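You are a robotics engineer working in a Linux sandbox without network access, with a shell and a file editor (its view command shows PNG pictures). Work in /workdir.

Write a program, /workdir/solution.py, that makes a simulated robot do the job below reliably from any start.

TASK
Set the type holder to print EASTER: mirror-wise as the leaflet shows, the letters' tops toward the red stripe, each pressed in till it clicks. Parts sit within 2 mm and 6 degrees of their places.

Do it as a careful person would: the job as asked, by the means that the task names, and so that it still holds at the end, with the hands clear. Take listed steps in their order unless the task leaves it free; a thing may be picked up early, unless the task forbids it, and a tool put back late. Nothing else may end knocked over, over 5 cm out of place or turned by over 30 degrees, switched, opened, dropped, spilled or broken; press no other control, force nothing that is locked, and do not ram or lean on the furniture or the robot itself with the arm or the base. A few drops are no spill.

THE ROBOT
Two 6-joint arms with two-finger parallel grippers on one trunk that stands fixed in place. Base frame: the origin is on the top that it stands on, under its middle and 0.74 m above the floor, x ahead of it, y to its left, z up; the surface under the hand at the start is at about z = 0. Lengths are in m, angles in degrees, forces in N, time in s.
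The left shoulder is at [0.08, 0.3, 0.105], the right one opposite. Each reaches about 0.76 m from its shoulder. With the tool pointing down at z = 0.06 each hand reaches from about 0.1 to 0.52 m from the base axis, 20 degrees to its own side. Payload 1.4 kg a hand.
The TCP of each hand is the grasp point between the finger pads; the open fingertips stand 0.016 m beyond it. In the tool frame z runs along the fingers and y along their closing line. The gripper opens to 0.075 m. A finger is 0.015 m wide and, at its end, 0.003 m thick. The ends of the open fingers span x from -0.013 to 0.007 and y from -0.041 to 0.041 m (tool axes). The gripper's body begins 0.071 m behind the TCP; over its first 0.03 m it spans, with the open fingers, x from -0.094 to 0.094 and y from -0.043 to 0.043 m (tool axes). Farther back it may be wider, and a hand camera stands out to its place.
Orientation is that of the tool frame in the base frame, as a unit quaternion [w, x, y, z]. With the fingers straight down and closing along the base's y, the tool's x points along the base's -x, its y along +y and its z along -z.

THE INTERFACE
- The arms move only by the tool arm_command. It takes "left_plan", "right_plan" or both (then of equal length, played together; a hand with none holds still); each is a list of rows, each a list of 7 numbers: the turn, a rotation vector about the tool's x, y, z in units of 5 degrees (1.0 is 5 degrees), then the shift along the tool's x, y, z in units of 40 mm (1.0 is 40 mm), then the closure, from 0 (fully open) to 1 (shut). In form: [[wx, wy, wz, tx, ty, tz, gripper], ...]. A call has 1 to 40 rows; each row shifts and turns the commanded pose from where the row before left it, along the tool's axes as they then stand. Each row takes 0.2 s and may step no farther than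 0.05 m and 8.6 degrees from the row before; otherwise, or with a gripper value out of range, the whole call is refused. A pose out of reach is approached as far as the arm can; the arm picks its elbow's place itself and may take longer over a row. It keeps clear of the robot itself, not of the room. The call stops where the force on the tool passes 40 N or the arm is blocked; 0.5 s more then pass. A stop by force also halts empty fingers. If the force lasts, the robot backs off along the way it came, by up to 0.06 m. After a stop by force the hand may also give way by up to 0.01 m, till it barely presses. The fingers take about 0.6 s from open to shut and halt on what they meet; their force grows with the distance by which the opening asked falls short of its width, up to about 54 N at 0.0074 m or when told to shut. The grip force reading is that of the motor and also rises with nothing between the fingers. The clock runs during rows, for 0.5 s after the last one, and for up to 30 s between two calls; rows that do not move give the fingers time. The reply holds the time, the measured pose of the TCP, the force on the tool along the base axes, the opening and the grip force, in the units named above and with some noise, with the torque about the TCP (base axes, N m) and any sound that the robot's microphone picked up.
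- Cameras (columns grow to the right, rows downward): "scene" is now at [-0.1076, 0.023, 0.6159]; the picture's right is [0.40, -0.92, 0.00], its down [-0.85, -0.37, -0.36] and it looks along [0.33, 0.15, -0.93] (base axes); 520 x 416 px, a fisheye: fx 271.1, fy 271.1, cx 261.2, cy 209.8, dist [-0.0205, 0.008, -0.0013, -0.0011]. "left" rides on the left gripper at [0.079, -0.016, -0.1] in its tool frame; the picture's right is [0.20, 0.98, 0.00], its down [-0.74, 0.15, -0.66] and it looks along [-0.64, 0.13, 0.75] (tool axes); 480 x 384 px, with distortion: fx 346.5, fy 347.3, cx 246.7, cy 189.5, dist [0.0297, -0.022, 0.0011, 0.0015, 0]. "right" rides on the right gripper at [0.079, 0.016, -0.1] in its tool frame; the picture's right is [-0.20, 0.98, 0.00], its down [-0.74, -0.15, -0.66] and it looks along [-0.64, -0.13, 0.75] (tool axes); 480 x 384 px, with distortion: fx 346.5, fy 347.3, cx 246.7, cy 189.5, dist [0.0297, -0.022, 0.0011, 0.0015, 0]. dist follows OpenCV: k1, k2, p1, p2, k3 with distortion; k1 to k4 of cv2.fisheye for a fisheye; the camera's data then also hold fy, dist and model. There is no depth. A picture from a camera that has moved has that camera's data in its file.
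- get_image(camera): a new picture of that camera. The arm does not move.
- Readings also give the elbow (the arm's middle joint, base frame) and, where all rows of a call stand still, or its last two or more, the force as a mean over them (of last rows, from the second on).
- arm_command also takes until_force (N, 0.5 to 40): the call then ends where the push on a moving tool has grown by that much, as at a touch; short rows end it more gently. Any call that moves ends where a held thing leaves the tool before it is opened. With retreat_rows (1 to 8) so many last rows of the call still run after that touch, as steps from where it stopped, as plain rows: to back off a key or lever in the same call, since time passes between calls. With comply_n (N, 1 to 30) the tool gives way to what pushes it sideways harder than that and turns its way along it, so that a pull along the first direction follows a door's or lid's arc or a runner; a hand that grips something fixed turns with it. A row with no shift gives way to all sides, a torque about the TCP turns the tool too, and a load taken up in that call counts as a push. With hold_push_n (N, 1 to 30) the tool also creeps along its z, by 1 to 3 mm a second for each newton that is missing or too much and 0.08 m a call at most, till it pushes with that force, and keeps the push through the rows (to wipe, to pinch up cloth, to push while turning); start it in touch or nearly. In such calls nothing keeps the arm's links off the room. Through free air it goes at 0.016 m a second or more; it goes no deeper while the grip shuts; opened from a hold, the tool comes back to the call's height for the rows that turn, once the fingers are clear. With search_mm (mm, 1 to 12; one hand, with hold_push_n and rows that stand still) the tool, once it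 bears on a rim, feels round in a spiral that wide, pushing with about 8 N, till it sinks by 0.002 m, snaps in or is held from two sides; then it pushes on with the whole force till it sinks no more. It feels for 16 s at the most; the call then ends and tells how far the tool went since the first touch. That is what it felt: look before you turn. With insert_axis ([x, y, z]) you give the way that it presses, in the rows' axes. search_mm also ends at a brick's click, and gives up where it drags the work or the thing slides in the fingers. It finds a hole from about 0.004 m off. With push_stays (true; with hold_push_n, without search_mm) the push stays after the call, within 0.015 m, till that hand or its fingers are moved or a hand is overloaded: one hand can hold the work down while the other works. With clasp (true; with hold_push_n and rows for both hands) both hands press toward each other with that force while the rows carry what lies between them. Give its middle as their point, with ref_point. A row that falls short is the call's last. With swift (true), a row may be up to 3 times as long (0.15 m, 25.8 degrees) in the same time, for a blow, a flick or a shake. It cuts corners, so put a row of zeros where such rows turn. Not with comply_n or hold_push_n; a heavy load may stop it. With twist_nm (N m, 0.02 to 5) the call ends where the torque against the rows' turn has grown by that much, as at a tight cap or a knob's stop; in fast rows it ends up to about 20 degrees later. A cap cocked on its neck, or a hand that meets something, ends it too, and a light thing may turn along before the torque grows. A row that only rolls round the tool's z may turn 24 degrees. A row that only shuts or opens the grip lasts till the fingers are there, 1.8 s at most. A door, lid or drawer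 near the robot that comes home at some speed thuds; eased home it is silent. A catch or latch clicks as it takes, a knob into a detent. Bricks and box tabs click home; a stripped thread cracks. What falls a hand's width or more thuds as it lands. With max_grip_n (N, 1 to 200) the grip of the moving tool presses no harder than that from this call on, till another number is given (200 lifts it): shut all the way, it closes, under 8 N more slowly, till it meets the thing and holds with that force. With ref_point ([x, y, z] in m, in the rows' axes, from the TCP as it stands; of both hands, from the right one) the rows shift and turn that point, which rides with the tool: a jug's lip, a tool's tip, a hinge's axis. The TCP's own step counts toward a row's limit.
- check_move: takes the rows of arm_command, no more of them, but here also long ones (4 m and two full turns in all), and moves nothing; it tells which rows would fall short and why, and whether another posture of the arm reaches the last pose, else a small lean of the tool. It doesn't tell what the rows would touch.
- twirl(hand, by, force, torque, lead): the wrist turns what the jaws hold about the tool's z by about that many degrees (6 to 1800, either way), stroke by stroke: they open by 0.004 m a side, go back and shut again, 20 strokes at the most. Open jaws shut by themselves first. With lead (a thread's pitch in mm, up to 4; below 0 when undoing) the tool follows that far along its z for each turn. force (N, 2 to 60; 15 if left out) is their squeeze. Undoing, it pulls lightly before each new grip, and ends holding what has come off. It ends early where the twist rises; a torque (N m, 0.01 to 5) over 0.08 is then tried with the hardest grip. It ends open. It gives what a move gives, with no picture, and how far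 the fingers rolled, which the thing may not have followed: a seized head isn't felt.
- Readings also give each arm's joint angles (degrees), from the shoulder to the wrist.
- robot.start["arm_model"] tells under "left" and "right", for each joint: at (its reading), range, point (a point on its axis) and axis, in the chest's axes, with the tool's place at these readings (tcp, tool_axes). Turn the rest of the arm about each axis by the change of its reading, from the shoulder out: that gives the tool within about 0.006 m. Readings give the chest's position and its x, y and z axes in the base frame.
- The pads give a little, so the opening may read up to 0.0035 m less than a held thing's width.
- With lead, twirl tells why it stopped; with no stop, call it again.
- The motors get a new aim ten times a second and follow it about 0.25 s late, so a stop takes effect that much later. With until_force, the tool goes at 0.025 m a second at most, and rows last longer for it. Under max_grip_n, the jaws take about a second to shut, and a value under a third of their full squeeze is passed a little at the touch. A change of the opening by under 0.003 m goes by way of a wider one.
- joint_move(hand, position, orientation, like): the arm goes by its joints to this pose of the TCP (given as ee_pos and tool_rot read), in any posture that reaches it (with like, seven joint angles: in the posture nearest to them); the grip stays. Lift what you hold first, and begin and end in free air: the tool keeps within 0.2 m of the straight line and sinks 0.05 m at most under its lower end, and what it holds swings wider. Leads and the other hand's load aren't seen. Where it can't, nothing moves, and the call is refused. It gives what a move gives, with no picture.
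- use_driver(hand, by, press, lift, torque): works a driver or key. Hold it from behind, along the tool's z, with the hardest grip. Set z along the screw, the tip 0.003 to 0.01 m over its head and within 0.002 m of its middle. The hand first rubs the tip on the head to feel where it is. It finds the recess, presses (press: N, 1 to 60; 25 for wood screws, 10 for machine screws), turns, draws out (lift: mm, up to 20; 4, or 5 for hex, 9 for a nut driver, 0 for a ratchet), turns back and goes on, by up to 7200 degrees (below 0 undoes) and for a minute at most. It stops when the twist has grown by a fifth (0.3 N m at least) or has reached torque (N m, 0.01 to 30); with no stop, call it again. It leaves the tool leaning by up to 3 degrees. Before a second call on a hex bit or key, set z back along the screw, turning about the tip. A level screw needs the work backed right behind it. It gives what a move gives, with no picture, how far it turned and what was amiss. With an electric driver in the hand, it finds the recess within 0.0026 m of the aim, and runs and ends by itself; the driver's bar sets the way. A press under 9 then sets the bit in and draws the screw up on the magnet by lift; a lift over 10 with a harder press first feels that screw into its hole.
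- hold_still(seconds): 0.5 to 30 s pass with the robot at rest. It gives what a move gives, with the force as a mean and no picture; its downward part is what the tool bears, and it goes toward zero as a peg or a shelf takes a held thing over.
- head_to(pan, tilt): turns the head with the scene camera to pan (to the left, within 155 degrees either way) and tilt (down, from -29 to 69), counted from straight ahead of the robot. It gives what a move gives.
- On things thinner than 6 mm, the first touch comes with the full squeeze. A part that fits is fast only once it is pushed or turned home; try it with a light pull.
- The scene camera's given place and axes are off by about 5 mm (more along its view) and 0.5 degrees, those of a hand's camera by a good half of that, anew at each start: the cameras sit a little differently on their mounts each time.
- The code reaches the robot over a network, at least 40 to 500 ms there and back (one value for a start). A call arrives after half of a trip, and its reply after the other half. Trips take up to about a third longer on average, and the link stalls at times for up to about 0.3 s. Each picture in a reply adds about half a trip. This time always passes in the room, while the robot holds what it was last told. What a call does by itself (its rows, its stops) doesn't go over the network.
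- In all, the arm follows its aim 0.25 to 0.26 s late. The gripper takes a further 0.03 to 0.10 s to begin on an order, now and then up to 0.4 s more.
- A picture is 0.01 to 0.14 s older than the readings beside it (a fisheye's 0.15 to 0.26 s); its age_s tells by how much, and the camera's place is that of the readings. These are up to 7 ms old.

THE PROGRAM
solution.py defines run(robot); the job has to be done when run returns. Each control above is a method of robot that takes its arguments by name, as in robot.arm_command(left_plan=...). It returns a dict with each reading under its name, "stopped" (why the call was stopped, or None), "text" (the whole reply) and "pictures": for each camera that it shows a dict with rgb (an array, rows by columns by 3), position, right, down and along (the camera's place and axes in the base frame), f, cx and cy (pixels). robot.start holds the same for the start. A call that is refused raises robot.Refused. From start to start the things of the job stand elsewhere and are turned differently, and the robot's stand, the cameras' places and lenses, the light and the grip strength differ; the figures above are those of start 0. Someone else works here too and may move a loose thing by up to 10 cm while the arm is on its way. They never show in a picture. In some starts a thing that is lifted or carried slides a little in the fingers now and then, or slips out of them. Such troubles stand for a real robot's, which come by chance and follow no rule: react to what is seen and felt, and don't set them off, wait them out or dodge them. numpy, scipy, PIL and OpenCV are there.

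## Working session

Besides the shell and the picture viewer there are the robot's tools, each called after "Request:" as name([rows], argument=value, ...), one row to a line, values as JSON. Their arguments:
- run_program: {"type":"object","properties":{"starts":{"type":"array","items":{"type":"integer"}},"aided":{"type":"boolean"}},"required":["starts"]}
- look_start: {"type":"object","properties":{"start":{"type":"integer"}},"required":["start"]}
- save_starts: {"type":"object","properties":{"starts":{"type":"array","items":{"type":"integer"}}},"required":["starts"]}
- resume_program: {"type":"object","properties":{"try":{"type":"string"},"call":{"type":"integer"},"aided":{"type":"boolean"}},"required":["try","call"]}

Start 0 reads:
time_s: 0.0
left_ee_pos: [0.397, 0.297, 0.1136]
left_tool_rot: [-0.012, 0.0, 1.0, -0.001]
left_contact_force: [-1.0, 0.4, -0.3]
left_wrist_torque: [0.02, 0.01, 0.0]
left_finger_gap: 0.075
left_finger_force: 0.2
left_joint angles: [0.4, 25.8, 0.0, 75.8, 79.9, 89.9, 0.4]
left_elbow: [0.1957, 0.2983, 0.3429]
right_ee_pos: [0.3978, -0.2973, 0.1206]
right_tool_rot: [-0.015, -0.003, 1.0, 0.002]
right_contact_force: [0.4, -0.1, 0.3]
right_wrist_torque: [0.01, 0.01, 0.01]
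right_finger_gap: 0.0751
right_finger_force: 0.0
right_joint angles: [0.4, 26.4, 0.0, 73.3, 82.0, 89.8, 0.1]
right_elbow: [0.1946, -0.3011, 0.343]
chest position: [-0.0001, 0.0001, 0.105]
chest axes: [[1.0, 0.0, 0.0], [0.0, 1.0, 0.0], [0.0, 0.0, 1.0]]
head pan, tilt: [23.6, 68.8]
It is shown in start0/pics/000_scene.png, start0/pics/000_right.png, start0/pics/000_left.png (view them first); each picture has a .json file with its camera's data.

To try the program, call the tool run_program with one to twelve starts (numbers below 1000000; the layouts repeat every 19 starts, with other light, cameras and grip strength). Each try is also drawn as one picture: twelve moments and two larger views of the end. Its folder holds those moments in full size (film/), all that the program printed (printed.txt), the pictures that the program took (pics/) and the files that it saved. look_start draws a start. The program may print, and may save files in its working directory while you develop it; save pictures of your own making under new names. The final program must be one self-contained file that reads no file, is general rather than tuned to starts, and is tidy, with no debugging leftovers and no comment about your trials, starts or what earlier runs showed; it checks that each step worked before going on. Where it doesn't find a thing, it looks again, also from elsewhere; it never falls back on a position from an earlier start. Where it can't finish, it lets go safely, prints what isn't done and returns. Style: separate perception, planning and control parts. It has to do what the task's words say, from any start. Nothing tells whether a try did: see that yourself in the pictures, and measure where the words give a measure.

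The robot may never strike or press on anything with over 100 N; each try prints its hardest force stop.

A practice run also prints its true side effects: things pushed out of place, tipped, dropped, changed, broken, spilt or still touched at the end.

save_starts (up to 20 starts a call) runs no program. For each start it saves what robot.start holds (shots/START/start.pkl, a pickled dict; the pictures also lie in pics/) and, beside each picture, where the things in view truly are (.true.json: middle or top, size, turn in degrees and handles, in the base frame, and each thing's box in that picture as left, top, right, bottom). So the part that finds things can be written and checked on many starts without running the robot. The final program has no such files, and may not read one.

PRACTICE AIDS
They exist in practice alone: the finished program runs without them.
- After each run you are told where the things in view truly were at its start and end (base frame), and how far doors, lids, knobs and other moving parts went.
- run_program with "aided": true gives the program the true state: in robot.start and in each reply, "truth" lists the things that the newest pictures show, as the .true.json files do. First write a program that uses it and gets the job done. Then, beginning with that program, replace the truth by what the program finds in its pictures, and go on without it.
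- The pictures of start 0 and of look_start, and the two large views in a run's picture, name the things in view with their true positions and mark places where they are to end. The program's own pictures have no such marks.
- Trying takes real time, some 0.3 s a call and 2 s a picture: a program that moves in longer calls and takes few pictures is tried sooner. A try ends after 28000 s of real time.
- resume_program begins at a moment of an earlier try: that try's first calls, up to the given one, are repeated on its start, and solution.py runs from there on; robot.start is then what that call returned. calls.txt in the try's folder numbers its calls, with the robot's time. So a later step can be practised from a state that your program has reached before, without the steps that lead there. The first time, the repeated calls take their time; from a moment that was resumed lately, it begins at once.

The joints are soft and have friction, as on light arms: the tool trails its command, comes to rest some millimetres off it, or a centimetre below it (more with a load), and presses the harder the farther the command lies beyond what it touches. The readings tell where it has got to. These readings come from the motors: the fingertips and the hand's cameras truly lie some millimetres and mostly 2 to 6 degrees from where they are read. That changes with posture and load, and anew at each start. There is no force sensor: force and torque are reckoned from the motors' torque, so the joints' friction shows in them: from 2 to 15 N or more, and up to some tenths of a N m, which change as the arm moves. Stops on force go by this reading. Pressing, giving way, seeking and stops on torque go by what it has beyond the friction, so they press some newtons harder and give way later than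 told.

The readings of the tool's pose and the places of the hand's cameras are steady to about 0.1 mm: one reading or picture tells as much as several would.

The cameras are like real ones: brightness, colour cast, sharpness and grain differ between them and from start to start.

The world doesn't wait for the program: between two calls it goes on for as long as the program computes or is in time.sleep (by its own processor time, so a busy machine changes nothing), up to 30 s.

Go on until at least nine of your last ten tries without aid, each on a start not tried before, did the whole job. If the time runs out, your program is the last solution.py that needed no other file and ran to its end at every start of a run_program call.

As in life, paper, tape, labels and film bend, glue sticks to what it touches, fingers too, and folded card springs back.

```bash
cd /workdir; ls -laR . | head -50; for f in start0/pics/*.json; do echo $f; cat $f; echo; done; nproc; free -g; python3 -c "import cv2, numpy, scipy; print(cv2.__version__, numpy.__version__, scipy.__version__)"
```

```text
.:
total 16
drwxr-xr-x  4 agent agent 4096 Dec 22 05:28 .
drwxr-xr-x 22 root  root  4096 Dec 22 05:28 ..
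drwxr-xr-x  2 agent agent 4096 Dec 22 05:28 pics
drwxr-xr-x  3 agent agent 4096 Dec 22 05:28 start0

./pics:
total 8
drwxr-xr-x 2 agent agent 4096 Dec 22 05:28 .
drwxr-xr-x 4 agent agent 4096 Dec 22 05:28 ..

./start0:
total 12
drwxr-xr-x 3 agent agent 4096 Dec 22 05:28 .
drwxr-xr-x 4 agent agent 4096 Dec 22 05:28 ..
drwxr-xr-x 2 agent agent 4096 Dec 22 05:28 pics

./start0/pics:
total 704
drwxr-xr-x 2 agent agent   4096 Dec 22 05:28 .
drwxr-xr-x 3 agent agent   4096 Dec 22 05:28 ..
-rw-r--r-- 1 agent agent    274 Jan  1  1970 000_left.json
-rw-r--r-- 1 agent agent 201527 Jan  1  1970 000_left.png
-rw-r--r-- 1 agent agent    278 Jan  1  1970 000_right.json
-rw-r--r-- 1 agent agent 197381 Jan  1  1970 000_right.png
-rw-r--r-- 1 agent agent    273 Jan  1  1970 000_scene.json
-rw-r--r-- 1 agent agent 292726 Jan  1  1970 000_scene.png
start0/pics/000_left.json
{"position": [0.3211, 0.2801, 0.215], "right": [-0.2028, 0.9792, 0.0029], "down": [0.7542, 0.1543, 0.6383], "along": [0.6246, 0.1317, -0.7699], "f": 346.5, "cx": 246.7, "cy": 189.5, "fy": 347.3, "dist": [0.0297, -0.022, 0.0011, 0.0015, 0], "model": "radial", "age_s": 0.025}
start0/pics/000_right.json
{"position": [0.3218, -0.2819, 0.2229], "right": [0.1984, 0.9801, -0.0016], "down": [0.7578, -0.1523, 0.6345], "along": [0.6216, -0.1272, -0.7729], "f": 346.5, "cx": 246.7, "cy": 189.5, "fy": 347.3, "dist": [0.0297, -0.022, 0.0011, 0.0015, 0], "model": "radial", "age_s": 0.045}
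start0/pics/000_scene.json
{"position": [-0.1076, 0.023, 0.6159], "right": [0.4011, -0.916, 0.0], "down": [-0.8538, -0.3738, -0.3624], "along": [0.3319, 0.1453, -0.932], "f": 271.1, "cx": 261.2, "cy": 209.8, "fy": 271.1, "dist": [-0.0205, 0.008, -0.0013, -0.0011], "model": "fisheye", "age_s": 0.172}
2
               total        used        free      shared  buff/cache   available
Mem:               3           0           3           0           0           3
Swap:              0           0           0
4.12.0 2.3.5 1.16.1
```

View /workdir/start0/pics/000_scene.png

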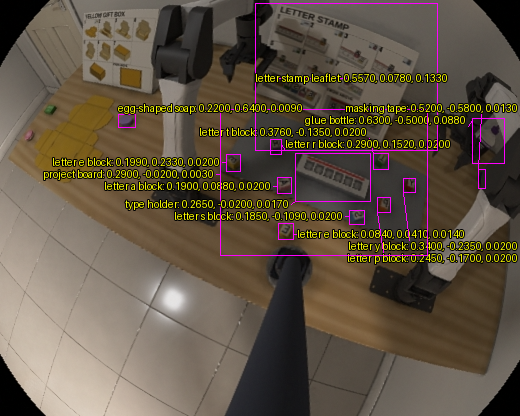

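View /workdir/start0/pics/000_right.png

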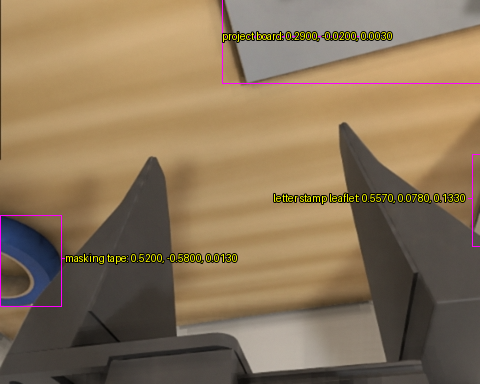

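View /workdir/start0/pics/000_left.png

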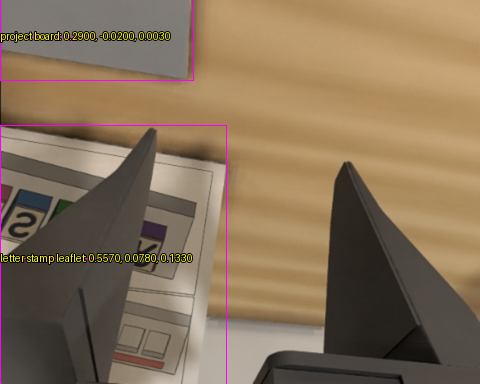

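Request:
save_starts(starts=[0,1,2,3,4,5,6,7,8,9,10,11,12,13,14,15,16,17,18])

```text
shots/0: start.pkl, pics/000_scene.true.json, pics/000_right.true.json, pics/000_left.true.json
shots/1: start.pkl, pics/000_scene.true.json, pics/000_right.true.json, pics/000_left.true.json
shots/2: start.pkl, pics/000_scene.true.json, pics/000_right.true.json, pics/000_left.true.json
shots/3: start.pkl, pics/000_scene.true.json, pics/000_right.true.json, pics/000_left.true.json
shots/4: start.pkl, pics/000_scene.true.json, pics/000_right.true.json, pics/000_left.true.json
shots/5: start.pkl, pics/000_scene.true.json, pics/000_right.true.json, pics/000_left.true.json
shots/6: start.pkl, pics/000_scene.true.json, pics/000_right.true.json, pics/000_left.true.json
shots/7: start.pkl, pics/000_scene.true.json, pics/000_right.true.json, pics/000_left.true.json
shots/8: start.pkl, pics/000_scene.true.json, pics/000_right.true.json, pics/000_left.true.json
shots/9: start.pkl, pics/000_scene.true.json, pics/000_right.true.json, pics/000_left.true.json
shots/10: start.pkl, pics/000_scene.true.json, pics/000_right.true.json, pics/000_left.true.json
shots/11: start.pkl, pics/000_scene.true.json, pics/000_right.true.json, pics/000_left.true.json
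shots/12: start.pkl, pics/000_scene.true.json, pics/000_right.true.json, pics/000_left.true.json
shots/13: start.pkl, pics/000_scene.true.json, pics/000_right.true.json, pics/000_left.true.json
shots/14: start.pkl, pics/000_scene.true.json, pics/000_right.true.json, pics/000_left.true.json
shots/15: start.pkl, pics/000_scene.true.json, pics/000_right.true.json, pics/000_left.true.json
shots/16: start.pkl, pics/000_scene.true.json, pics/000_right.true.json, pics/000_left.true.json
shots/17: start.pkl, pics/000_scene.true.json, pics/000_right.true.json, pics/000_left.true.json
shots/18: start.pkl, pics/000_scene.true.json, pics/000_right.true.json, pics/000_left.true.json
```

Request:
look_start(start=1)

```text
time_s: 0.0
left_ee_pos: [0.3938, 0.2968, 0.1129]
left_tool_rot: [-0.018, 0.0, 1.0, -0.002]
left_contact_force: [0.1, 0.3, 0.1]
left_wrist_torque: [0.02, -0.02, 0.02]
left_finger_gap: 0.075
left_finger_force: 0.1
left_joint angles: [0.4, 25.7, 0.0, 76.2, 80.3, 89.8, 0.4]
left_elbow: [0.1931, 0.2969, 0.3412]
right_ee_pos: [0.3985, -0.2971, 0.1191]
right_tool_rot: [-0.013, 0.001, 1.0, 0.003]
right_contact_force: [-0.5, -0.3, -0.7]
right_wrist_torque: [0.01, -0.01, 0.02]
right_finger_gap: 0.0752
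right_finger_force: 0.1
right_joint angles: [0.3, 26.4, 0.0, 73.6, 81.5, 89.7, 0.4]
right_elbow: [0.1981, -0.2987, 0.3405]
chest position: [0.0, -0.0001, 0.1049]
chest axes: [[1.0, 0.0, 0.0], [0.0, 1.0, 0.0], [0.0, 0.0, 1.0]]
head pan, tilt: [6.0, 58.1]
pictures: runs/002_start1/pics/000_scene.png, runs/002_start1/pics/000_right.png, runs/002_start1/pics/000_left.png
```

```bash
cd /workdir; cat shots/0/pics/000_scene.true.json; echo; python3 -c "
import pickle
s=pickle.load(open('shots/0/start.pkl','rb'))
for k,v in s.items():
    if k=='pictures':
        for c,p in v.items(): print(c,{a:(b if a!='rgb' else b.shape) for a,b in p.items()})
    else: print(k,repr(v))
"; ls shots/0/pics
```

```text
{"time_s": 0.0, "things": [{"name": "letter e block", "centre": [0.199, 0.233, 0.02], "size": [0.022, 0.028, 0.027], "yaw": -18.0, "tilt": 0, "foot_top_z": [0.006, 0.033], "box": [226, 154, 240, 171]}, {"name": "letter a block", "centre": [0.19, 0.088, 0.02], "size": [0.022, 0.028, 0.027], "yaw": -138.0, "tilt": 0, "foot_top_z": [0.006, 0.033], "box": [277, 177, 291, 193]}, {"name": "letter s block", "centre": [0.185, -0.109, 0.02], "size": [0.022, 0.028, 0.027], "yaw": -142.0, "tilt": 0, "foot_top_z": [0.006, 0.033], "box": [349, 210, 364, 224]}, {"name": "letter t block", "centre": [0.376, -0.135, 0.02], "size": [0.022, 0.028, 0.027], "yaw": 75.0, "tilt": 0, "foot_top_z": [0.006, 0.033], "box": [373, 153, 388, 169]}, {"name": "letter e block", "centre": [0.084, 0.041, 0.014], "size": [0.022, 0.028, 0.027], "yaw": -96.0, "tilt": 0, "foot_top_z": [0.0, 0.027], "box": [278, 223, 293, 239]}, {"name": "letter r block", "centre": [0.29, 0.152, 0.02], "size": [0.022, 0.028, 0.027], "yaw": -53.0, "tilt": 0, "foot_top_z": [0.006, 0.033], "box": [270, 139, 281, 154]}, {"name": "letter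 y block", "centre": [0.34, -0.235, 0.02], "size": [0.022, 0.028, 0.027], "yaw": -90.0, "tilt": 0, "foot_top_z": [0.006, 0.033], "box": [403, 178, 415, 192]}, {"name": "letter p block", "centre": [0.245, -0.17, 0.02], "size": [0.022, 0.028, 0.027], "yaw": -90.0, "tilt": 0, "foot_top_z": [0.006, 0.033], "box": [377, 197, 390, 212]}, {"name": "letter stamp leaflet", "centre": [0.557, 0.078, 0.133], "size": [0.42, 0.193, 0.265], "yaw": -93.0, "tilt": 0, "foot_top_z": [0.0, 0.265], "box": [255, 3, 437, 150]}, {"name": "glue bottle", "centre": [0.63, -0.5, 0.088], "size": [0.066, 0.042, 0.175], "yaw": -110.0, "tilt": 0, "foot_top_z": [0.0, 0.175], "box": [472, 118, 504, 163]}, {"name": "project board", "centre": [0.29, -0.02, 0.003], "size": [0.56, 0.24, 0.006], "yaw": -90.0, "tilt": 0, "foot_top_z": [0.0, 0.006], "box": [220, 109, 427, 255]}, {"name": "type holder", "centre": [0.265, -0.02, 0.017], "size": [0.19, 0.056, 0.022], "yaw": -90.0, "tilt": 0, "foot_top_z": [0.006, 0.028], "box": [295, 153, 370, 201]}, {"name": "masking tape", "centre": [0.52, -0.58, 0.013], "size": [0.112, 0.112, 0.025], "yaw": 110.0, "tilt": 0, "foot_top_z": [0.0, 0.025], "box": [478, 169, 485, 188]}, {"name": "egg-shaped soap", "centre": [0.22, 0.64, 0.009], "size": [0.04, 0.054, 0.018], "yaw": -170.0, "tilt": 0, "foot_top_z": [0.0, 0.018], "box": [118, 114, 135, 127]}]}
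stopped None
text 'time_s: 0.0\nleft_ee_pos: [0.397, 0.297, 0.1136]\nleft_tool_rot: [-0.012, 0.0, 1.0, -0.001]\nleft_contact_force: [-1.0, 0.4, -0.3]\nleft_wrist_torque: [0.02, 0.01, 0.0]\nleft_finger_gap: 0.075\nleft_finger_force: 0.2\nleft_joint angles: [0.4, 25.8, 0.0, 75.8, 79.9, 89.9, 0.4]\nleft_elbow: [0.1957, 0.2983, 0.3429]\nright_ee_pos: [0.3978, -0.2973, 0.1206]\nright_tool_rot: [-0.015, -0.003, 1.0, 0.002]\nright_contact_force: [0.4, -0.1, 0.3]\nright_wrist_torque: [0.01, 0.01, 0.01]\nright_finger_gap: 0.0751\nright_finger_force: 0.0\nright_joint angles: [0.4, 26.4, 0.0, 73.3, 82.0, 89.8, 0.1]\nright_elbow: [0.1946, -0.3011, 0.343]\nchest position: [-0.0001, 0.0001, 0.105]\nchest axes: [[1.0, 0.0, 0.0], [0.0, 1.0, 0.0], [0.0, 0.0, 1.0]]\nhead pan, tilt: [23.6, 68.8]'
time_s 0.0
left_ee_pos [0.397, 0.297, 0.1136]
left_tool_rot [-0.012, 0.0, 1.0, -0.001]
left_contact_force [-1.0, 0.4, -0.3]
left_wrist_torque [0.02, 0.01, 0.0]
left_finger_gap 0.075
left_finger_force 0.2
left_joint angles [0.4, 25.8, 0.0, 75.8, 79.9, 89.9, 0.4]
left_elbow [0.1957, 0.2983, 0.3429]
right_ee_pos [0.3978, -0.2973, 0.1206]
right_tool_rot [-0.015, -0.003, 1.0, 0.002]
right_contact_force [0.4, -0.1, 0.3]
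right_wrist_torque [0.01, 0.01, 0.01]
right_finger_gap 0.0751
right_finger_force 0.0
right_joint angles [0.4, 26.4, 0.0, 73.3, 82.0, 89.8, 0.1]
right_elbow [0.1946, -0.3011, 0.343]
chest position [-0.0001, 0.0001, 0.105]
chest axes [[1.0, 0.0, 0.0], [0.0, 1.0, 0.0], [0.0, 0.0, 1.0]]
head pan, tilt [23.6, 68.8]
scene {'position': array([-0.1076,  0.023 ,  0.6159]), 'right': array([ 0.4011, -0.916 ,  0.    ]), 'down': array([-0.8538, -0.3738, -0.3624]), 'along': array([ 0.3319,  0.1453, -0.932 ]), 'f': 271.1, 'cx': 261.2, 'cy': 209.8, 'fy': 271.1, 'dist': array([-0.0205,  0.008 , -0.0013, -0.0011]), 'model': 'fisheye', 'age_s': 0.172, 'rgb': (416, 520, 3)}
right {'position': array([ 0.3218, -0.2819,  0.2229]), 'right': array([ 0.1984,  0.9801, -0.0016]), 'down': array([ 0.7578, -0.1523,  0.6345]), 'along': array([ 0.6216, -0.1272, -0.7729]), 'f': 346.5, 'cx': 246.7, 'cy': 189.5, 'fy': 347.3, 'dist': array([ 0.0297, -0.022 ,  0.0011,  0.0015,  0.    ]), 'model': 'radial', 'age_s': 0.045, 'rgb': (384, 480, 3)}
left {'position': array([0.3211, 0.2801, 0.215 ]), 'right': array([-0.2028,  0.9792,  0.0029]), 'down': array([0.7542, 0.1543, 0.6383]), 'along': array([ 0.6246,  0.1317, -0.7699]), 'f': 346.5, 'cx': 246.7, 'cy': 189.5, 'fy': 347.3, 'dist': array([ 0.0297, -0.022 ,  0.0011,  0.0015,  0.    ]), 'model': 'radial', 'age_s': 0.025, 'rgb': (384, 480, 3)}
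arm_model {'left': {'at': [0.4, 25.76, 0.0, 75.78, 79.85, 89.88, 0.42], 'range': [[-148.0, 173.0], [-88.0, 118.0], [0.0, 0.0], [2.0, 175.0], [-88.0, 88.0], [2.0, 178.0], [-118.0, 118.0]], 'point': [[0.06, 0.3, -0.0409], [0.08, 0.2998, 0.0], [0.08, 0.2998, 0.0], [0.1948, 0.299, 0.2378], [0.4468, 0.2973, 0.2475], [0.4845, 0.297, 0.1726], [0.4441, 0.2973, 0.1383]], 'axis': [[0.0, 0.0, -1.0], [0.007, 1.0, 0.0], [0.0, 0.0, 0.0], [0.007, 1.0, 0.0], [0.007, 1.0, 0.0], [0.9997, -0.0069, -0.0244], [0.0244, 0.0019, 0.9997]], 'slides': [False, False, False, False, False, False, False], 'tcp': [0.3969, 0.297, 0.0084], 'tool_axes': [[-0.9997, -0.0004, 0.0244], [-0.0005, 1.0, -0.0019], [-0.0244, -0.0019, -0.9997]]}, 'right': {'at': [0.36, 26.38, 0.0, 73.28, 82.0, 89.75, 0.09], 'range': [[-148.0, 173.0], [-88.0, 118.0], [0.0, 0.0], [2.0, 175.0], [-88.0, 88.0], [2.0, 178.0], [-118.0, 118.0]], 'point': [[0.06, -0.3, -0.0409], [0.08, -0.2998, 0.0], [0.08, -0.2998, 0.0], [0.1973, -0.2991, 0.2365], [0.4489, -0.2975, 0.2546], [0.4862, -0.2973, 0.1795], [0.4457, -0.2974, 0.1453]], 'axis': [[0.0, 0.0, 1.0], [-0.0063, 1.0, 0.0], [0.0, 0.0, 0.0], [-0.0063, 1.0, 0.0], [-0.0063, 1.0, 0.0], [-0.9996, -0.0063, 0.029], [-0.029, 0.0041, -0.9996]], 'slides': [False, False, False, False, False, False, False], 'tcp': [0.3979, -0.2971, 0.0157], 'tool_axes': [[-0.9996, -0.0047, 0.029], [-0.0046, 1.0, 0.0042], [-0.029, 0.0041, -0.9996]]}}
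000_left.json
000_left.png
000_left.true.json
000_right.json
000_right.png
000_right.true.json
000_scene.json
000_scene.png
000_scene.true.json
```

View /workdir/runs/002_start1/pics/000_scene.png

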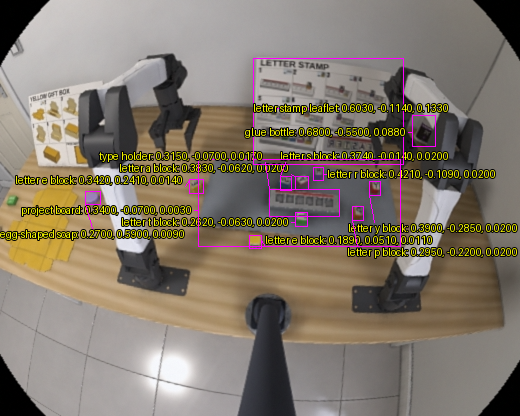

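```bash
cd /workdir; python3 -c "
import json
for s in range(19):
    seen={}
    print('--- start',s)
    t=json.load(open(f'shots/{s}/pics/000_scene.true.json'))
    for th in t['things']:
        print('  ',th['name'].ljust(22),th['centre'],th['size'],th['yaw'],th['tilt'],th['foot_top_z'], {k:v for k,v in th.items() if k not in ('name','centre','size','yaw','tilt','foot_top_z','box')}) if ('letter' in th['name'] or 'holder' in th['name'] or 'board' in th['name']) else None
"
```

```text
--- start 0
   letter e block         [0.199, 0.233, 0.02] [0.022, 0.028, 0.027] -18.0 0 [0.006, 0.033] {}
   letter a block         [0.19, 0.088, 0.02] [0.022, 0.028, 0.027] -138.0 0 [0.006, 0.033] {}
   letter s block         [0.185, -0.109, 0.02] [0.022, 0.028, 0.027] -142.0 0 [0.006, 0.033] {}
   letter t block         [0.376, -0.135, 0.02] [0.022, 0.028, 0.027] 75.0 0 [0.006, 0.033] {}
   letter e block         [0.084, 0.041, 0.014] [0.022, 0.028, 0.027] -96.0 0 [0.0, 0.027] {}
   letter r block         [0.29, 0.152, 0.02] [0.022, 0.028, 0.027] -53.0 0 [0.006, 0.033] {}
   letter y block         [0.34, -0.235, 0.02] [0.022, 0.028, 0.027] -90.0 0 [0.006, 0.033] {}
   letter p block         [0.245, -0.17, 0.02] [0.022, 0.028, 0.027] -90.0 0 [0.006, 0.033] {}
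   letter stamp leaflet   [0.557, 0.078, 0.133] [0.42, 0.193, 0.265] -93.0 0 [0.0, 0.265] {}
   project board          [0.29, -0.02, 0.003] [0.56, 0.24, 0.006] -90.0 0 [0.0, 0.006] {}
   type holder            [0.265, -0.02, 0.017] [0.19, 0.056, 0.022] -90.0 0 [0.006, 0.028] {}
--- start 1
   letter e block         [0.342, 0.241, 0.014] [0.022, 0.028, 0.027] -134.0 0 [0.0, 0.027] {}
   letter a block         [0.383, -0.062, 0.02] [0.022, 0.028, 0.027] 34.0 0 [0.006, 0.033] {}
   letter s block         [0.374, -0.014, 0.02] [0.022, 0.028, 0.027] -17.0 0 [0.006, 0.033] {}
   letter t block         [0.262, -0.063, 0.02] [0.022, 0.028, 0.027] 179.0 0 [0.006, 0.033] {}
   letter e block         [0.189, 0.051, 0.011] [0.022, 0.028, 0.027] -163.0 90 [0.0, 0.022] {}
   letter r block         [0.421, -0.109, 0.02] [0.022, 0.028, 0.027] -88.0 0 [0.006, 0.033] {}
   letter y block         [0.39, -0.285, 0.02] [0.022, 0.028, 0.027] -90.0 0 [0.006, 0.033] {}
   letter p block         [0.295, -0.22, 0.02] [0.022, 0.028, 0.027] -90.0 0 [0.006, 0.033] {}
   project board          [0.34, -0.07, 0.003] [0.56, 0.24, 0.006] -90.0 0 [0.0, 0.006] {}
   type holder            [0.315, -0.07, 0.017] [0.19, 0.056, 0.022] -90.0 0 [0.006, 0.028] {}
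   letter stamp leaflet   [0.603, -0.114, 0.133] [0.42, 0.193, 0.265] -87.0 0 [0.0, 0.265] {}
--- start 2
   letter e block         [0.257, -0.169, 0.02] [0.022, 0.028, 0.027] -151.0 0 [0.006, 0.033] {}
   letter a block         [0.403, -0.083, 0.02] [0.022, 0.028, 0.027] 67.0 0 [0.006, 0.033] {}
   letter s block         [0.481, 0.171, 0.011] [0.022, 0.028, 0.027] -142.0 90 [0.0, 0.022] {}
   letter t block         [0.244, -0.036, 0.02] [0.022, 0.028, 0.027] -79.0 0 [0.006, 0.033] {}
   letter e block         [0.446, -0.273, 0.02] [0.022, 0.028, 0.027] 108.0 0 [0.006, 0.033] {}
   letter r block         [0.272, 0.02, 0.02] [0.022, 0.028, 0.027] 175.0 0 [0.006, 0.033] {}
   letter y block         [0.39, -0.335, 0.02] [0.022, 0.028, 0.027] -90.0 0 [0.006, 0.033] {}
   letter p block         [0.295, -0.27, 0.02] [0.022, 0.028, 0.027] -90.0 0 [0.006, 0.033] {}
   project board          [0.34, -0.12, 0.003] [0.56, 0.24, 0.006] -90.0 0 [0.0, 0.006] {}
   type holder            [0.315, -0.12, 0.017] [0.19, 0.056, 0.022] -90.0 0 [0.006, 0.028] {}
   letter stamp leaflet   [0.593, -0.176, 0.133] [0.42, 0.193, 0.265] -93.0 0 [0.0, 0.265] {}
--- start 3
   letter e block         [0.247, 0.107, 0.02] [0.022, 0.028, 0.027] -70.0 0 [0.006, 0.033] {}
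   letter a block         [0.451, -0.292, 0.02] [0.022, 0.028, 0.027] 148.0 0 [0.006, 0.033] {}
   letter s block         [0.391, -0.185, 0.02] [0.022, 0.028, 0.027] -101.0 0 [0.006, 0.033] {}
   letter t block         [0.44, -0.038, 0.02] [0.022, 0.028, 0.027] 154.0 0 [0.006, 0.033] {}
   letter e block         [0.226, 0.157, 0.02] [0.022, 0.028, 0.027] 106.0 0 [0.006, 0.033] {}
   letter r block         [0.187, -0.134, 0.011] [0.022, 0.028, 0.027] 165.0 90 [0.0, 0.022] {}
   letter y block         [0.39, -0.335, 0.02] [0.022, 0.028, 0.027] -90.0 0 [0.006, 0.033] {}
   letter p block         [0.295, -0.27, 0.02] [0.022, 0.028, 0.027] -90.0 0 [0.006, 0.033] {}
   project board          [0.34, -0.12, 0.003] [0.56, 0.24, 0.006] -90.0 0 [0.0, 0.006] {}
   type holder            [0.315, -0.12, 0.017] [0.19, 0.056, 0.022] -90.0 0 [0.006, 0.028] {}
   letter stamp leaflet   [0.609, -0.133, 0.133] [0.42, 0.193, 0.265] -95.0 0 [0.0, 0.265] {}
--- start 4
   letter e block         [0.38, -0.159, 0.02] [0.022, 0.028, 0.027] -91.0 0 [0.006, 0.033] {}
   letter a block         [0.251, -0.229, 0.02] [0.022, 0.028, 0.027] 50.0 0 [0.006, 0.033] {}
   letter s block         [0.387, 0.224, 0.014] [0.022, 0.028, 0.027] -75.0 0 [0.0, 0.027] {}
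   letter t block         [0.453, -0.145, 0.02] [0.022, 0.028, 0.027] -9.0 0 [0.006, 0.033] {}
   letter e block         [0.384, -0.078, 0.02] [0.022, 0.028, 0.027] 110.0 0 [0.006, 0.033] {}
   letter r block         [0.35, 0.138, 0.02] [0.022, 0.028, 0.027] -115.0 0 [0.006, 0.033] {}
   letter y block         [0.39, -0.285, 0.02] [0.022, 0.028, 0.027] -90.0 0 [0.006, 0.033] {}
   letter p block         [0.295, -0.22, 0.02] [0.022, 0.028, 0.027] -90.0 0 [0.006, 0.033] {}
   letter stamp leaflet   [0.595, -0.143, 0.133] [0.42, 0.193, 0.265] -89.0 0 [0.0, 0.265] {}
   project board          [0.34, -0.07, 0.003] [0.56, 0.24, 0.006] -90.0 0 [0.0, 0.006] {}
   type holder            [0.315, -0.07, 0.017] [0.19, 0.056, 0.022] -90.0 0 [0.006, 0.028] {}
--- start 5
   letter e block         [0.243, -0.095, 0.02] [0.022, 0.028, 0.027] -160.0 0 [0.006, 0.033] {}
   letter a block         [0.272, -0.367, 0.02] [0.022, 0.028, 0.027] 89.0 0 [0.006, 0.033] {}
   letter s block         [0.428, 0.137, 0.02] [0.022, 0.028, 0.027] 28.0 0 [0.006, 0.033] {}
   letter t block         [0.345, -0.263, 0.02] [0.022, 0.028, 0.027] -81.0 0 [0.006, 0.033] {}
   letter e block         [0.376, -0.133, 0.02] [0.022, 0.028, 0.027] -48.0 0 [0.006, 0.033] {}
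   letter r block         [0.337, 0.142, 0.02] [0.022, 0.028, 0.027] 81.0 0 [0.006, 0.033] {}
   letter y block         [0.39, -0.335, 0.02] [0.022, 0.028, 0.027] -90.0 0 [0.006, 0.033] {}
   letter p block         [0.295, -0.27, 0.02] [0.022, 0.028, 0.027] -90.0 0 [0.006, 0.033] {}
   project board          [0.34, -0.12, 0.003] [0.56, 0.24, 0.006] -90.0 0 [0.0, 0.006] {}
   type holder            [0.315, -0.12, 0.017] [0.19, 0.056, 0.022] -90.0 0 [0.006, 0.028] {}
   letter stamp leaflet   [0.618, -0.075, 0.133] [0.42, 0.193, 0.265] -87.0 0 [0.0, 0.265] {}
--- start 6
   letter e block         [0.183, 0.086, 0.02] [0.022, 0.028, 0.027] -60.0 0 [0.006, 0.033] {}
   letter a block         [0.342, -0.149, 0.02] [0.022, 0.028, 0.027] -16.0 0 [0.006, 0.033] {}
   letter s block         [0.358, 0.039, 0.02] [0.022, 0.028, 0.027] -160.0 0 [0.006, 0.033] {}
   letter t block         [0.182, -0.164, 0.02] [0.022, 0.028, 0.027] 148.0 0 [0.006, 0.033] {}
   letter e block         [0.28, 0.116, 0.02] [0.022, 0.028, 0.027] 126.0 0 [0.006, 0.033] {}
   letter r block         [0.172, -0.044, 0.02] [0.022, 0.028, 0.027] 129.0 0 [0.006, 0.033] {}
   letter y block         [0.34, -0.235, 0.02] [0.022, 0.028, 0.027] -90.0 0 [0.006, 0.033] {}
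   letter p block         [0.245, -0.17, 0.02] [0.022, 0.028, 0.027] -90.0 0 [0.006, 0.033] {}
   letter stamp leaflet   [0.556, -0.08, 0.133] [0.42, 0.193, 0.265] -88.0 0 [0.0, 0.265] {}
   project board          [0.29, -0.02, 0.003] [0.56, 0.24, 0.006] -90.0 0 [0.0, 0.006] {}
   type holder            [0.265, -0.02, 0.017] [0.19, 0.056, 0.022] -90.0 0 [0.006, 0.028] {}
--- start 7
   letter e block         [0.382, 0.083, 0.02] [0.022, 0.028, 0.027] 30.0 0 [0.006, 0.033] {}
   letter a block         [0.37, -0.176, 0.02] [0.022, 0.028, 0.027] 78.0 0 [0.006, 0.033] {}
   letter s block         [0.374, -0.009, 0.02] [0.022, 0.028, 0.027] -20.0 0 [0.006, 0.033] {}
   letter t block         [0.368, -0.241, 0.02] [0.022, 0.028, 0.027] -56.0 0 [0.006, 0.033] {}
   letter e block         [0.374, -0.099, 0.02] [0.022, 0.028, 0.027] -167.0 0 [0.006, 0.033] {}
   letter r block         [0.427, 0.182, 0.016] [0.022, 0.028, 0.027] 79.0 12 [0.0, 0.032] {}
   letter y block         [0.34, -0.285, 0.02] [0.022, 0.028, 0.027] -90.0 0 [0.006, 0.033] {}
   letter p block         [0.245, -0.22, 0.02] [0.022, 0.028, 0.027] -90.0 0 [0.006, 0.033] {}
   project board          [0.29, -0.07, 0.003] [0.56, 0.24, 0.006] -90.0 0 [0.0, 0.006] {}
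   type holder            [0.265, -0.07, 0.017] [0.19, 0.056, 0.022] -90.0 0 [0.006, 0.028] {}
   letter stamp leaflet   [0.556, -0.06, 0.133] [0.42, 0.193, 0.265] -91.0 0 [0.0, 0.265] {}
--- start 8
   letter e block         [0.191, 0.133, 0.02] [0.022, 0.028, 0.027] 74.0 0 [0.006, 0.033] {}
   letter s block         [0.34, -0.141, 0.02] [0.022, 0.028, 0.027] -106.0 0 [0.006, 0.033] {}
   letter t block         [0.15, -0.015, 0.011] [0.022, 0.028, 0.027] 13.0 90 [0.0, 0.022] {}
   letter e block         [0.217, 0.209, 0.014] [0.022, 0.028, 0.027] 176.0 0 [0.0, 0.027] {}
   letter r block         [0.377, 0.049, 0.02] [0.022, 0.028, 0.027] 60.0 0 [0.006, 0.033] {}
   letter y block         [0.34, -0.335, 0.02] [0.022, 0.028, 0.027] -90.0 0 [0.006, 0.033] {}
   letter stamp leaflet   [0.553, -0.191, 0.133] [0.42, 0.193, 0.265] -90.0 0 [0.0, 0.265] {}
   letter p block         [0.245, -0.27, 0.02] [0.022, 0.028, 0.027] -90.0 0 [0.006, 0.033] {}
   project board          [0.29, -0.12, 0.003] [0.56, 0.24, 0.006] -90.0 0 [0.0, 0.006] {}
   type holder            [0.265, -0.12, 0.017] [0.19, 0.056, 0.022] -90.0 0 [0.006, 0.028] {}
--- start 9
   letter e block         [0.233, -0.194, 0.02] [0.022, 0.028, 0.027] 173.0 0 [0.006, 0.033] {}
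   letter a block         [0.205, -0.297, 0.017] [0.022, 0.028, 0.027] 121.0 14 [0.0, 0.034] {}
   letter s block         [0.435, -0.188, 0.02] [0.022, 0.028, 0.027] 87.0 0 [0.006, 0.033] {}
   letter e block         [0.431, 0.04, 0.02] [0.022, 0.028, 0.027] -137.0 0 [0.006, 0.033] {}
   letter r block         [0.28, -0.005, 0.02] [0.022, 0.028, 0.027] -8.0 0 [0.006, 0.033] {}
   project board          [0.34, -0.22, 0.003] [0.56, 0.24, 0.006] -90.0 0 [0.0, 0.006] {}
   type holder            [0.315, -0.22, 0.017] [0.19, 0.056, 0.022] -90.0 0 [0.006, 0.028] {}
   letter p block         [0.295, -0.37, 0.02] [0.022, 0.028, 0.027] -90.0 0 [0.006, 0.033] {}
   letter y block         [0.39, -0.435, 0.02] [0.022, 0.028, 0.027] -90.0 0 [0.006, 0.033] {}
   letter stamp leaflet   [0.575, -0.28, 0.133] [0.42, 0.193, 0.265] -91.0 0 [0.0, 0.265] {}
--- start 10
   letter e block         [0.352, 0.018, 0.02] [0.022, 0.028, 0.027] 47.0 0 [0.006, 0.033] {}
   letter a block         [0.248, -0.084, 0.02] [0.022, 0.028, 0.027] 54.0 0 [0.006, 0.033] {}
   letter s block         [0.386, -0.063, 0.02] [0.022, 0.028, 0.027] -43.0 0 [0.006, 0.033] {}
   letter t block         [0.142, -0.309, 0.014] [0.022, 0.028, 0.027] 142.0 0 [0.0, 0.027] {}
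   letter e block         [0.228, 0.118, 0.018] [0.022, 0.028, 0.027] 43.0 17 [0.0, 0.036] {}
   letter r block         [0.346, 0.075, 0.02] [0.022, 0.028, 0.027] 121.0 0 [0.006, 0.033] {}
   letter y block         [0.39, -0.385, 0.02] [0.022, 0.028, 0.027] -90.0 0 [0.006, 0.033] {}
   letter p block         [0.295, -0.32, 0.02] [0.022, 0.028, 0.027] -90.0 0 [0.006, 0.033] {}
   project board          [0.34, -0.17, 0.003] [0.56, 0.24, 0.006] -90.0 0 [0.0, 0.006] {}
   type holder            [0.315, -0.17, 0.017] [0.19, 0.056, 0.022] -90.0 0 [0.006, 0.028] {}
   letter stamp leaflet   [0.582, -0.158, 0.133] [0.42, 0.193, 0.265] -93.0 0 [0.0, 0.265] {}
--- start 11
   letter e block         [0.349, -0.068, 0.02] [0.022, 0.028, 0.027] 102.0 0 [0.006, 0.033] {}
   letter a block         [0.276, -0.185, 0.02] [0.022, 0.028, 0.027] -67.0 0 [0.006, 0.033] {}
   letter s block         [0.273, -0.008, 0.02] [0.022, 0.028, 0.027] -16.0 0 [0.006, 0.033] {}
   letter t block         [0.122, -0.098, 0.02] [0.022, 0.028, 0.027] 138.0 0 [0.006, 0.033] {}
   letter e block         [0.339, 0.075, 0.02] [0.022, 0.028, 0.027] -35.0 0 [0.006, 0.033] {}
   letter r block         [0.187, -0.001, 0.02] [0.022, 0.028, 0.027] 103.0 0 [0.006, 0.033] {}
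   letter stamp leaflet   [0.493, -0.251, 0.133] [0.42, 0.193, 0.265] -93.0 0 [0.0, 0.265] {}
   project board          [0.24, -0.17, 0.003] [0.56, 0.24, 0.006] -90.0 0 [0.0, 0.006] {}
   type holder            [0.215, -0.17, 0.017] [0.19, 0.056, 0.022] -90.0 0 [0.006, 0.028] {}
   letter y block         [0.29, -0.385, 0.02] [0.022, 0.028, 0.027] -90.0 0 [0.006, 0.033] {}
   letter p block         [0.195, -0.32, 0.02] [0.022, 0.028, 0.027] -90.0 0 [0.006, 0.033] {}
--- start 12
   letter e block         [0.433, -0.11, 0.02] [0.022, 0.028, 0.027] -51.0 0 [0.006, 0.033] {}
   letter a block         [0.173, 0.099, 0.014] [0.022, 0.028, 0.027] 92.0 0 [0.0, 0.027] {}
   letter s block         [0.225, 0.139, 0.02] [0.022, 0.028, 0.027] 35.0 0 [0.006, 0.033] {}
   letter t block         [0.444, 0.14, 0.02] [0.022, 0.028, 0.027] -70.0 0 [0.006, 0.033] {}
   letter e block         [0.247, -0.118, 0.02] [0.022, 0.028, 0.027] -149.0 0 [0.006, 0.033] {}
   letter r block         [0.414, 0.308, 0.02] [0.022, 0.028, 0.027] 170.0 0 [0.006, 0.033] {}
   letter y block         [0.39, -0.185, 0.02] [0.022, 0.028, 0.027] -90.0 0 [0.006, 0.033] {}
   letter p block         [0.295, -0.12, 0.02] [0.022, 0.028, 0.027] -90.0 0 [0.006, 0.033] {}
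   project board          [0.34, 0.03, 0.003] [0.56, 0.24, 0.006] -90.0 0 [0.0, 0.006] {}
   type holder            [0.315, 0.03, 0.017] [0.19, 0.056, 0.022] -90.0 0 [0.006, 0.028] {}
   letter stamp leaflet   [0.591, -0.003, 0.133] [0.42, 0.193, 0.265] -93.0 0 [0.0, 0.265] {}
--- start 13
   letter e block         [0.185, -0.132, 0.02] [0.022, 0.028, 0.027] -50.0 0 [0.006, 0.033] {}
   letter a block         [0.156, -0.226, 0.017] [0.022, 0.028, 0.027] -127.0 13 [0.0, 0.034] {}
   letter s block         [0.384, -0.174, 0.02] [0.022, 0.028, 0.027] -137.0 0 [0.006, 0.033] {}
   letter e block         [0.353, -0.091, 0.02] [0.022, 0.028, 0.027] 126.0 0 [0.006, 0.033] {}
   letter r block         [0.185, 0.072, 0.02] [0.022, 0.028, 0.027] -153.0 0 [0.006, 0.033] {}
   letter y block         [0.34, -0.385, 0.02] [0.022, 0.028, 0.027] -90.0 0 [0.006, 0.033] {}
   letter p block         [0.245, -0.32, 0.02] [0.022, 0.028, 0.027] -90.0 0 [0.006, 0.033] {}
   letter stamp leaflet   [0.559, -0.186, 0.133] [0.42, 0.193, 0.265] -97.0 0 [0.0, 0.265] {}
   project board          [0.29, -0.17, 0.003] [0.56, 0.24, 0.006] -90.0 0 [0.0, 0.006] {}
   type holder            [0.265, -0.17, 0.017] [0.19, 0.056, 0.022] -90.0 0 [0.006, 0.028] {}
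--- start 14
   letter e block         [0.439, -0.242, 0.02] [0.022, 0.028, 0.027] -41.0 0 [0.006, 0.033] {}
   letter a block         [0.418, -0.174, 0.02] [0.022, 0.028, 0.027] 45.0 0 [0.006, 0.033] {}
   letter s block         [0.305, 0.103, 0.02] [0.022, 0.028, 0.027] 73.0 0 [0.006, 0.033] {}
   letter t block         [0.378, -0.083, 0.02] [0.022, 0.028, 0.027] 154.0 0 [0.006, 0.033] {}
   letter e block         [0.388, -0.229, 0.02] [0.022, 0.028, 0.027] -59.0 0 [0.006, 0.033] {}
   letter r block         [0.433, 0.01, 0.02] [0.022, 0.028, 0.027] 158.0 0 [0.006, 0.033] {}
   letter y block         [0.39, -0.385, 0.02] [0.022, 0.028, 0.027] -90.0 0 [0.006, 0.033] {}
   letter p block         [0.295, -0.32, 0.02] [0.022, 0.028, 0.027] -90.0 0 [0.006, 0.033] {}
   project board          [0.34, -0.17, 0.003] [0.56, 0.24, 0.006] -90.0 0 [0.0, 0.006] {}
   type holder            [0.315, -0.17, 0.017] [0.19, 0.056, 0.022] -90.0 0 [0.006, 0.028] {}
   letter stamp leaflet   [0.6, -0.084, 0.133] [0.42, 0.193, 0.265] -85.0 0 [0.0, 0.265] {}
--- start 15
   letter e block         [0.394, 0.152, 0.014] [0.022, 0.028, 0.027] 144.0 0 [0.0, 0.027] {}
   letter s block         [0.185, -0.174, 0.02] [0.022, 0.028, 0.027] 68.0 0 [0.006, 0.033] {}
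   letter t block         [0.345, -0.2, 0.02] [0.022, 0.028, 0.027] -19.0 0 [0.006, 0.033] {}
   letter e block         [0.078, -0.15, 0.014] [0.022, 0.028, 0.027] -26.0 0 [0.0, 0.027] {}
   letter r block         [0.389, -0.126, 0.02] [0.022, 0.028, 0.027] 170.0 0 [0.006, 0.033] {}
   letter y block         [0.34, -0.385, 0.02] [0.022, 0.028, 0.027] -90.0 0 [0.006, 0.033] {}
   letter p block         [0.245, -0.32, 0.02] [0.022, 0.028, 0.027] -90.0 0 [0.006, 0.033] {}
   project board          [0.29, -0.17, 0.003] [0.56, 0.24, 0.006] -90.0 0 [0.0, 0.006] {}
   type holder            [0.265, -0.17, 0.017] [0.19, 0.056, 0.022] -90.0 0 [0.006, 0.028] {}
   letter stamp leaflet   [0.553, -0.072, 0.133] [0.42, 0.193, 0.265] -88.0 0 [0.0, 0.265] {}
--- start 16
   letter e block         [0.352, 0.04, 0.02] [0.022, 0.028, 0.027] -82.0 0 [0.006, 0.033] {}
   letter a block         [0.349, -0.113, 0.02] [0.022, 0.028, 0.027] -75.0 0 [0.006, 0.033] {}
   letter s block         [0.353, -0.299, 0.02] [0.022, 0.028, 0.027] 120.0 0 [0.006, 0.033] {}
   letter t block         [0.382, -0.225, 0.02] [0.022, 0.028, 0.027] 131.0 0 [0.006, 0.033] {}
   letter e block         [0.207, -0.188, 0.02] [0.022, 0.028, 0.027] -85.0 0 [0.006, 0.033] {}
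   letter r block         [0.205, 0.104, 0.014] [0.022, 0.028, 0.027] 2.0 0 [0.0, 0.027] {}
   letter stamp leaflet   [0.553, -0.227, 0.133] [0.42, 0.193, 0.265] -85.0 0 [0.0, 0.265] {}
   project board          [0.29, -0.22, 0.003] [0.56, 0.24, 0.006] -90.0 0 [0.0, 0.006] {}
   letter y block         [0.34, -0.435, 0.02] [0.022, 0.028, 0.027] -90.0 0 [0.006, 0.033] {}
   type holder            [0.265, -0.22, 0.017] [0.19, 0.056, 0.022] -90.0 0 [0.006, 0.028] {}
   letter p block         [0.245, -0.37, 0.02] [0.022, 0.028, 0.027] -90.0 0 [0.006, 0.033] {}
--- start 17
   letter e block         [0.109, 0.061, 0.017] [0.022, 0.028, 0.027] -116.0 15 [0.0, 0.035] {}
   letter a block         [0.351, -0.244, 0.02] [0.022, 0.028, 0.027] 148.0 0 [0.006, 0.033] {}
   letter s block         [0.098, -0.041, 0.011] [0.022, 0.028, 0.027] 164.0 90 [0.0, 0.022] {}
   letter t block         [0.277, -0.123, 0.02] [0.022, 0.028, 0.027] 31.0 0 [0.006, 0.033] {}
   letter e block         [0.348, -0.071, 0.02] [0.022, 0.028, 0.027] 96.0 0 [0.006, 0.033] {}
   letter r block         [0.125, 0.009, 0.02] [0.022, 0.028, 0.027] 119.0 0 [0.006, 0.033] {}
   letter y block         [0.29, -0.335, 0.02] [0.022, 0.028, 0.027] -90.0 0 [0.006, 0.033] {}
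   letter stamp leaflet   [0.493, -0.157, 0.133] [0.42, 0.193, 0.265] -89.0 0 [0.0, 0.265] {}
   letter p block         [0.195, -0.27, 0.02] [0.022, 0.028, 0.027] -90.0 0 [0.006, 0.033] {}
   project board          [0.24, -0.12, 0.003] [0.56, 0.24, 0.006] -90.0 0 [0.0, 0.006] {}
   type holder            [0.215, -0.12, 0.017] [0.19, 0.056, 0.022] -90.0 0 [0.006, 0.028] {}
--- start 18
   letter e block         [0.204, 0.159, 0.014] [0.022, 0.028, 0.027] 7.0 0 [0.0, 0.027] {}
   letter a block         [0.377, -0.064, 0.02] [0.022, 0.028, 0.027] 77.0 0 [0.006, 0.033] {}
   letter s block         [0.241, -0.155, 0.02] [0.022, 0.028, 0.027] -96.0 0 [0.006, 0.033] {}
   letter t block         [0.377, -0.274, 0.02] [0.022, 0.028, 0.027] -126.0 0 [0.006, 0.033] {}
   letter e block         [0.24, -0.254, 0.02] [0.022, 0.028, 0.027] 126.0 0 [0.006, 0.033] {}
   letter r block         [0.239, -0.043, 0.02] [0.022, 0.028, 0.027] -136.0 0 [0.006, 0.033] {}
   letter y block         [0.39, -0.385, 0.02] [0.022, 0.028, 0.027] -90.0 0 [0.006, 0.033] {}
   letter p block         [0.295, -0.32, 0.02] [0.022, 0.028, 0.027] -90.0 0 [0.006, 0.033] {}
   project board          [0.34, -0.17, 0.003] [0.56, 0.24, 0.006] -90.0 0 [0.0, 0.006] {}
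   type holder            [0.315, -0.17, 0.017] [0.19, 0.056, 0.022] -90.0 0 [0.006, 0.028] {}
   letter stamp leaflet   [0.597, -0.047, 0.133] [0.42, 0.193, 0.265] -90.0 0 [0.0, 0.265] {}
```

```bash
cd /workdir; mkdir -p view; python3 -c "
import pickle,cv2,numpy as np
ims=[]
for s in range(19):
    st=pickle.load(open(f'shots/{s}/start.pkl','rb'))
    ims.append(st['pictures']['scene']['rgb'][:,:,::-1])
    print(s, st['head pan, tilt'] if 'head pan, tilt' in st else [k for k in st], st['pictures']['scene']['position'], st['pictures']['scene']['f'])
ims.append(ims[0]*0)
for k in range(0,20,6):
    b=ims[k:k+6]
    while len(b)<6: b.append(ims[0]*0)
    cv2.imwrite(f'view/scenes{k}.png',np.vstack([np.hstack(b[:3]),np.hstack(b[3:])]))
cv2.imwrite('view/s1.png',cv2.resize(ims[1][40:270,170:440],None,fx=5,fy=5,interpolation=cv2.INTER_CUBIC))
" | cut -c1-300 | head -30
```

```text
0 [23.6, 68.8] [-0.1076  0.023   0.6159] 271.1
1 [6.0, 58.1] [-0.0897  0.0074  0.6278] 271.1
2 [-20.3, 68.8] [-0.1063 -0.0199  0.6159] 271.1
3 [-10.7, 68.8] [-0.1038 -0.0106  0.6158] 271.1
4 [0.6, 64.6] [-0.0973  0.0007  0.6202] 271.1
5 [14.1, 57.0] [-0.0902  0.0175  0.6291] 271.1
6 [-39.5, 68.8] [-0.1159 -0.0364  0.6159] 271.1
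7 [24.7, 44.5] [-0.0834  0.0352  0.6463] 271.1
8 [-24.9, 59.7] [-0.0976 -0.029   0.6259] 271.1
9 [-30.0, 68.8] [-0.1105 -0.0286  0.6158] 271.1
10 [16.3, 68.8] [-0.1051  0.016   0.6158] 271.1
11 [11.3, 68.8] [-0.1039  0.0112  0.6159] 271.1
12 [-3.5, 38.6] [-0.0714 -0.0055  0.6552] 271.1
13 [-44.7, 66.6] [-0.1173 -0.0423  0.6181] 271.1
14 [5.5, 56.5] [-0.0879  0.0069  0.6299] 271.1
15 [2.0, 50.8] [-0.0816  0.0027  0.6373] 271.1
16 [-31.1, 63.3] [-0.1049 -0.0333  0.6216] 271.1
17 [-2.0, 68.8] [-0.1028 -0.0021  0.6159] 271.1
18 [-21.0, 54.0] [-0.0898 -0.027   0.633 ] 271.1
```

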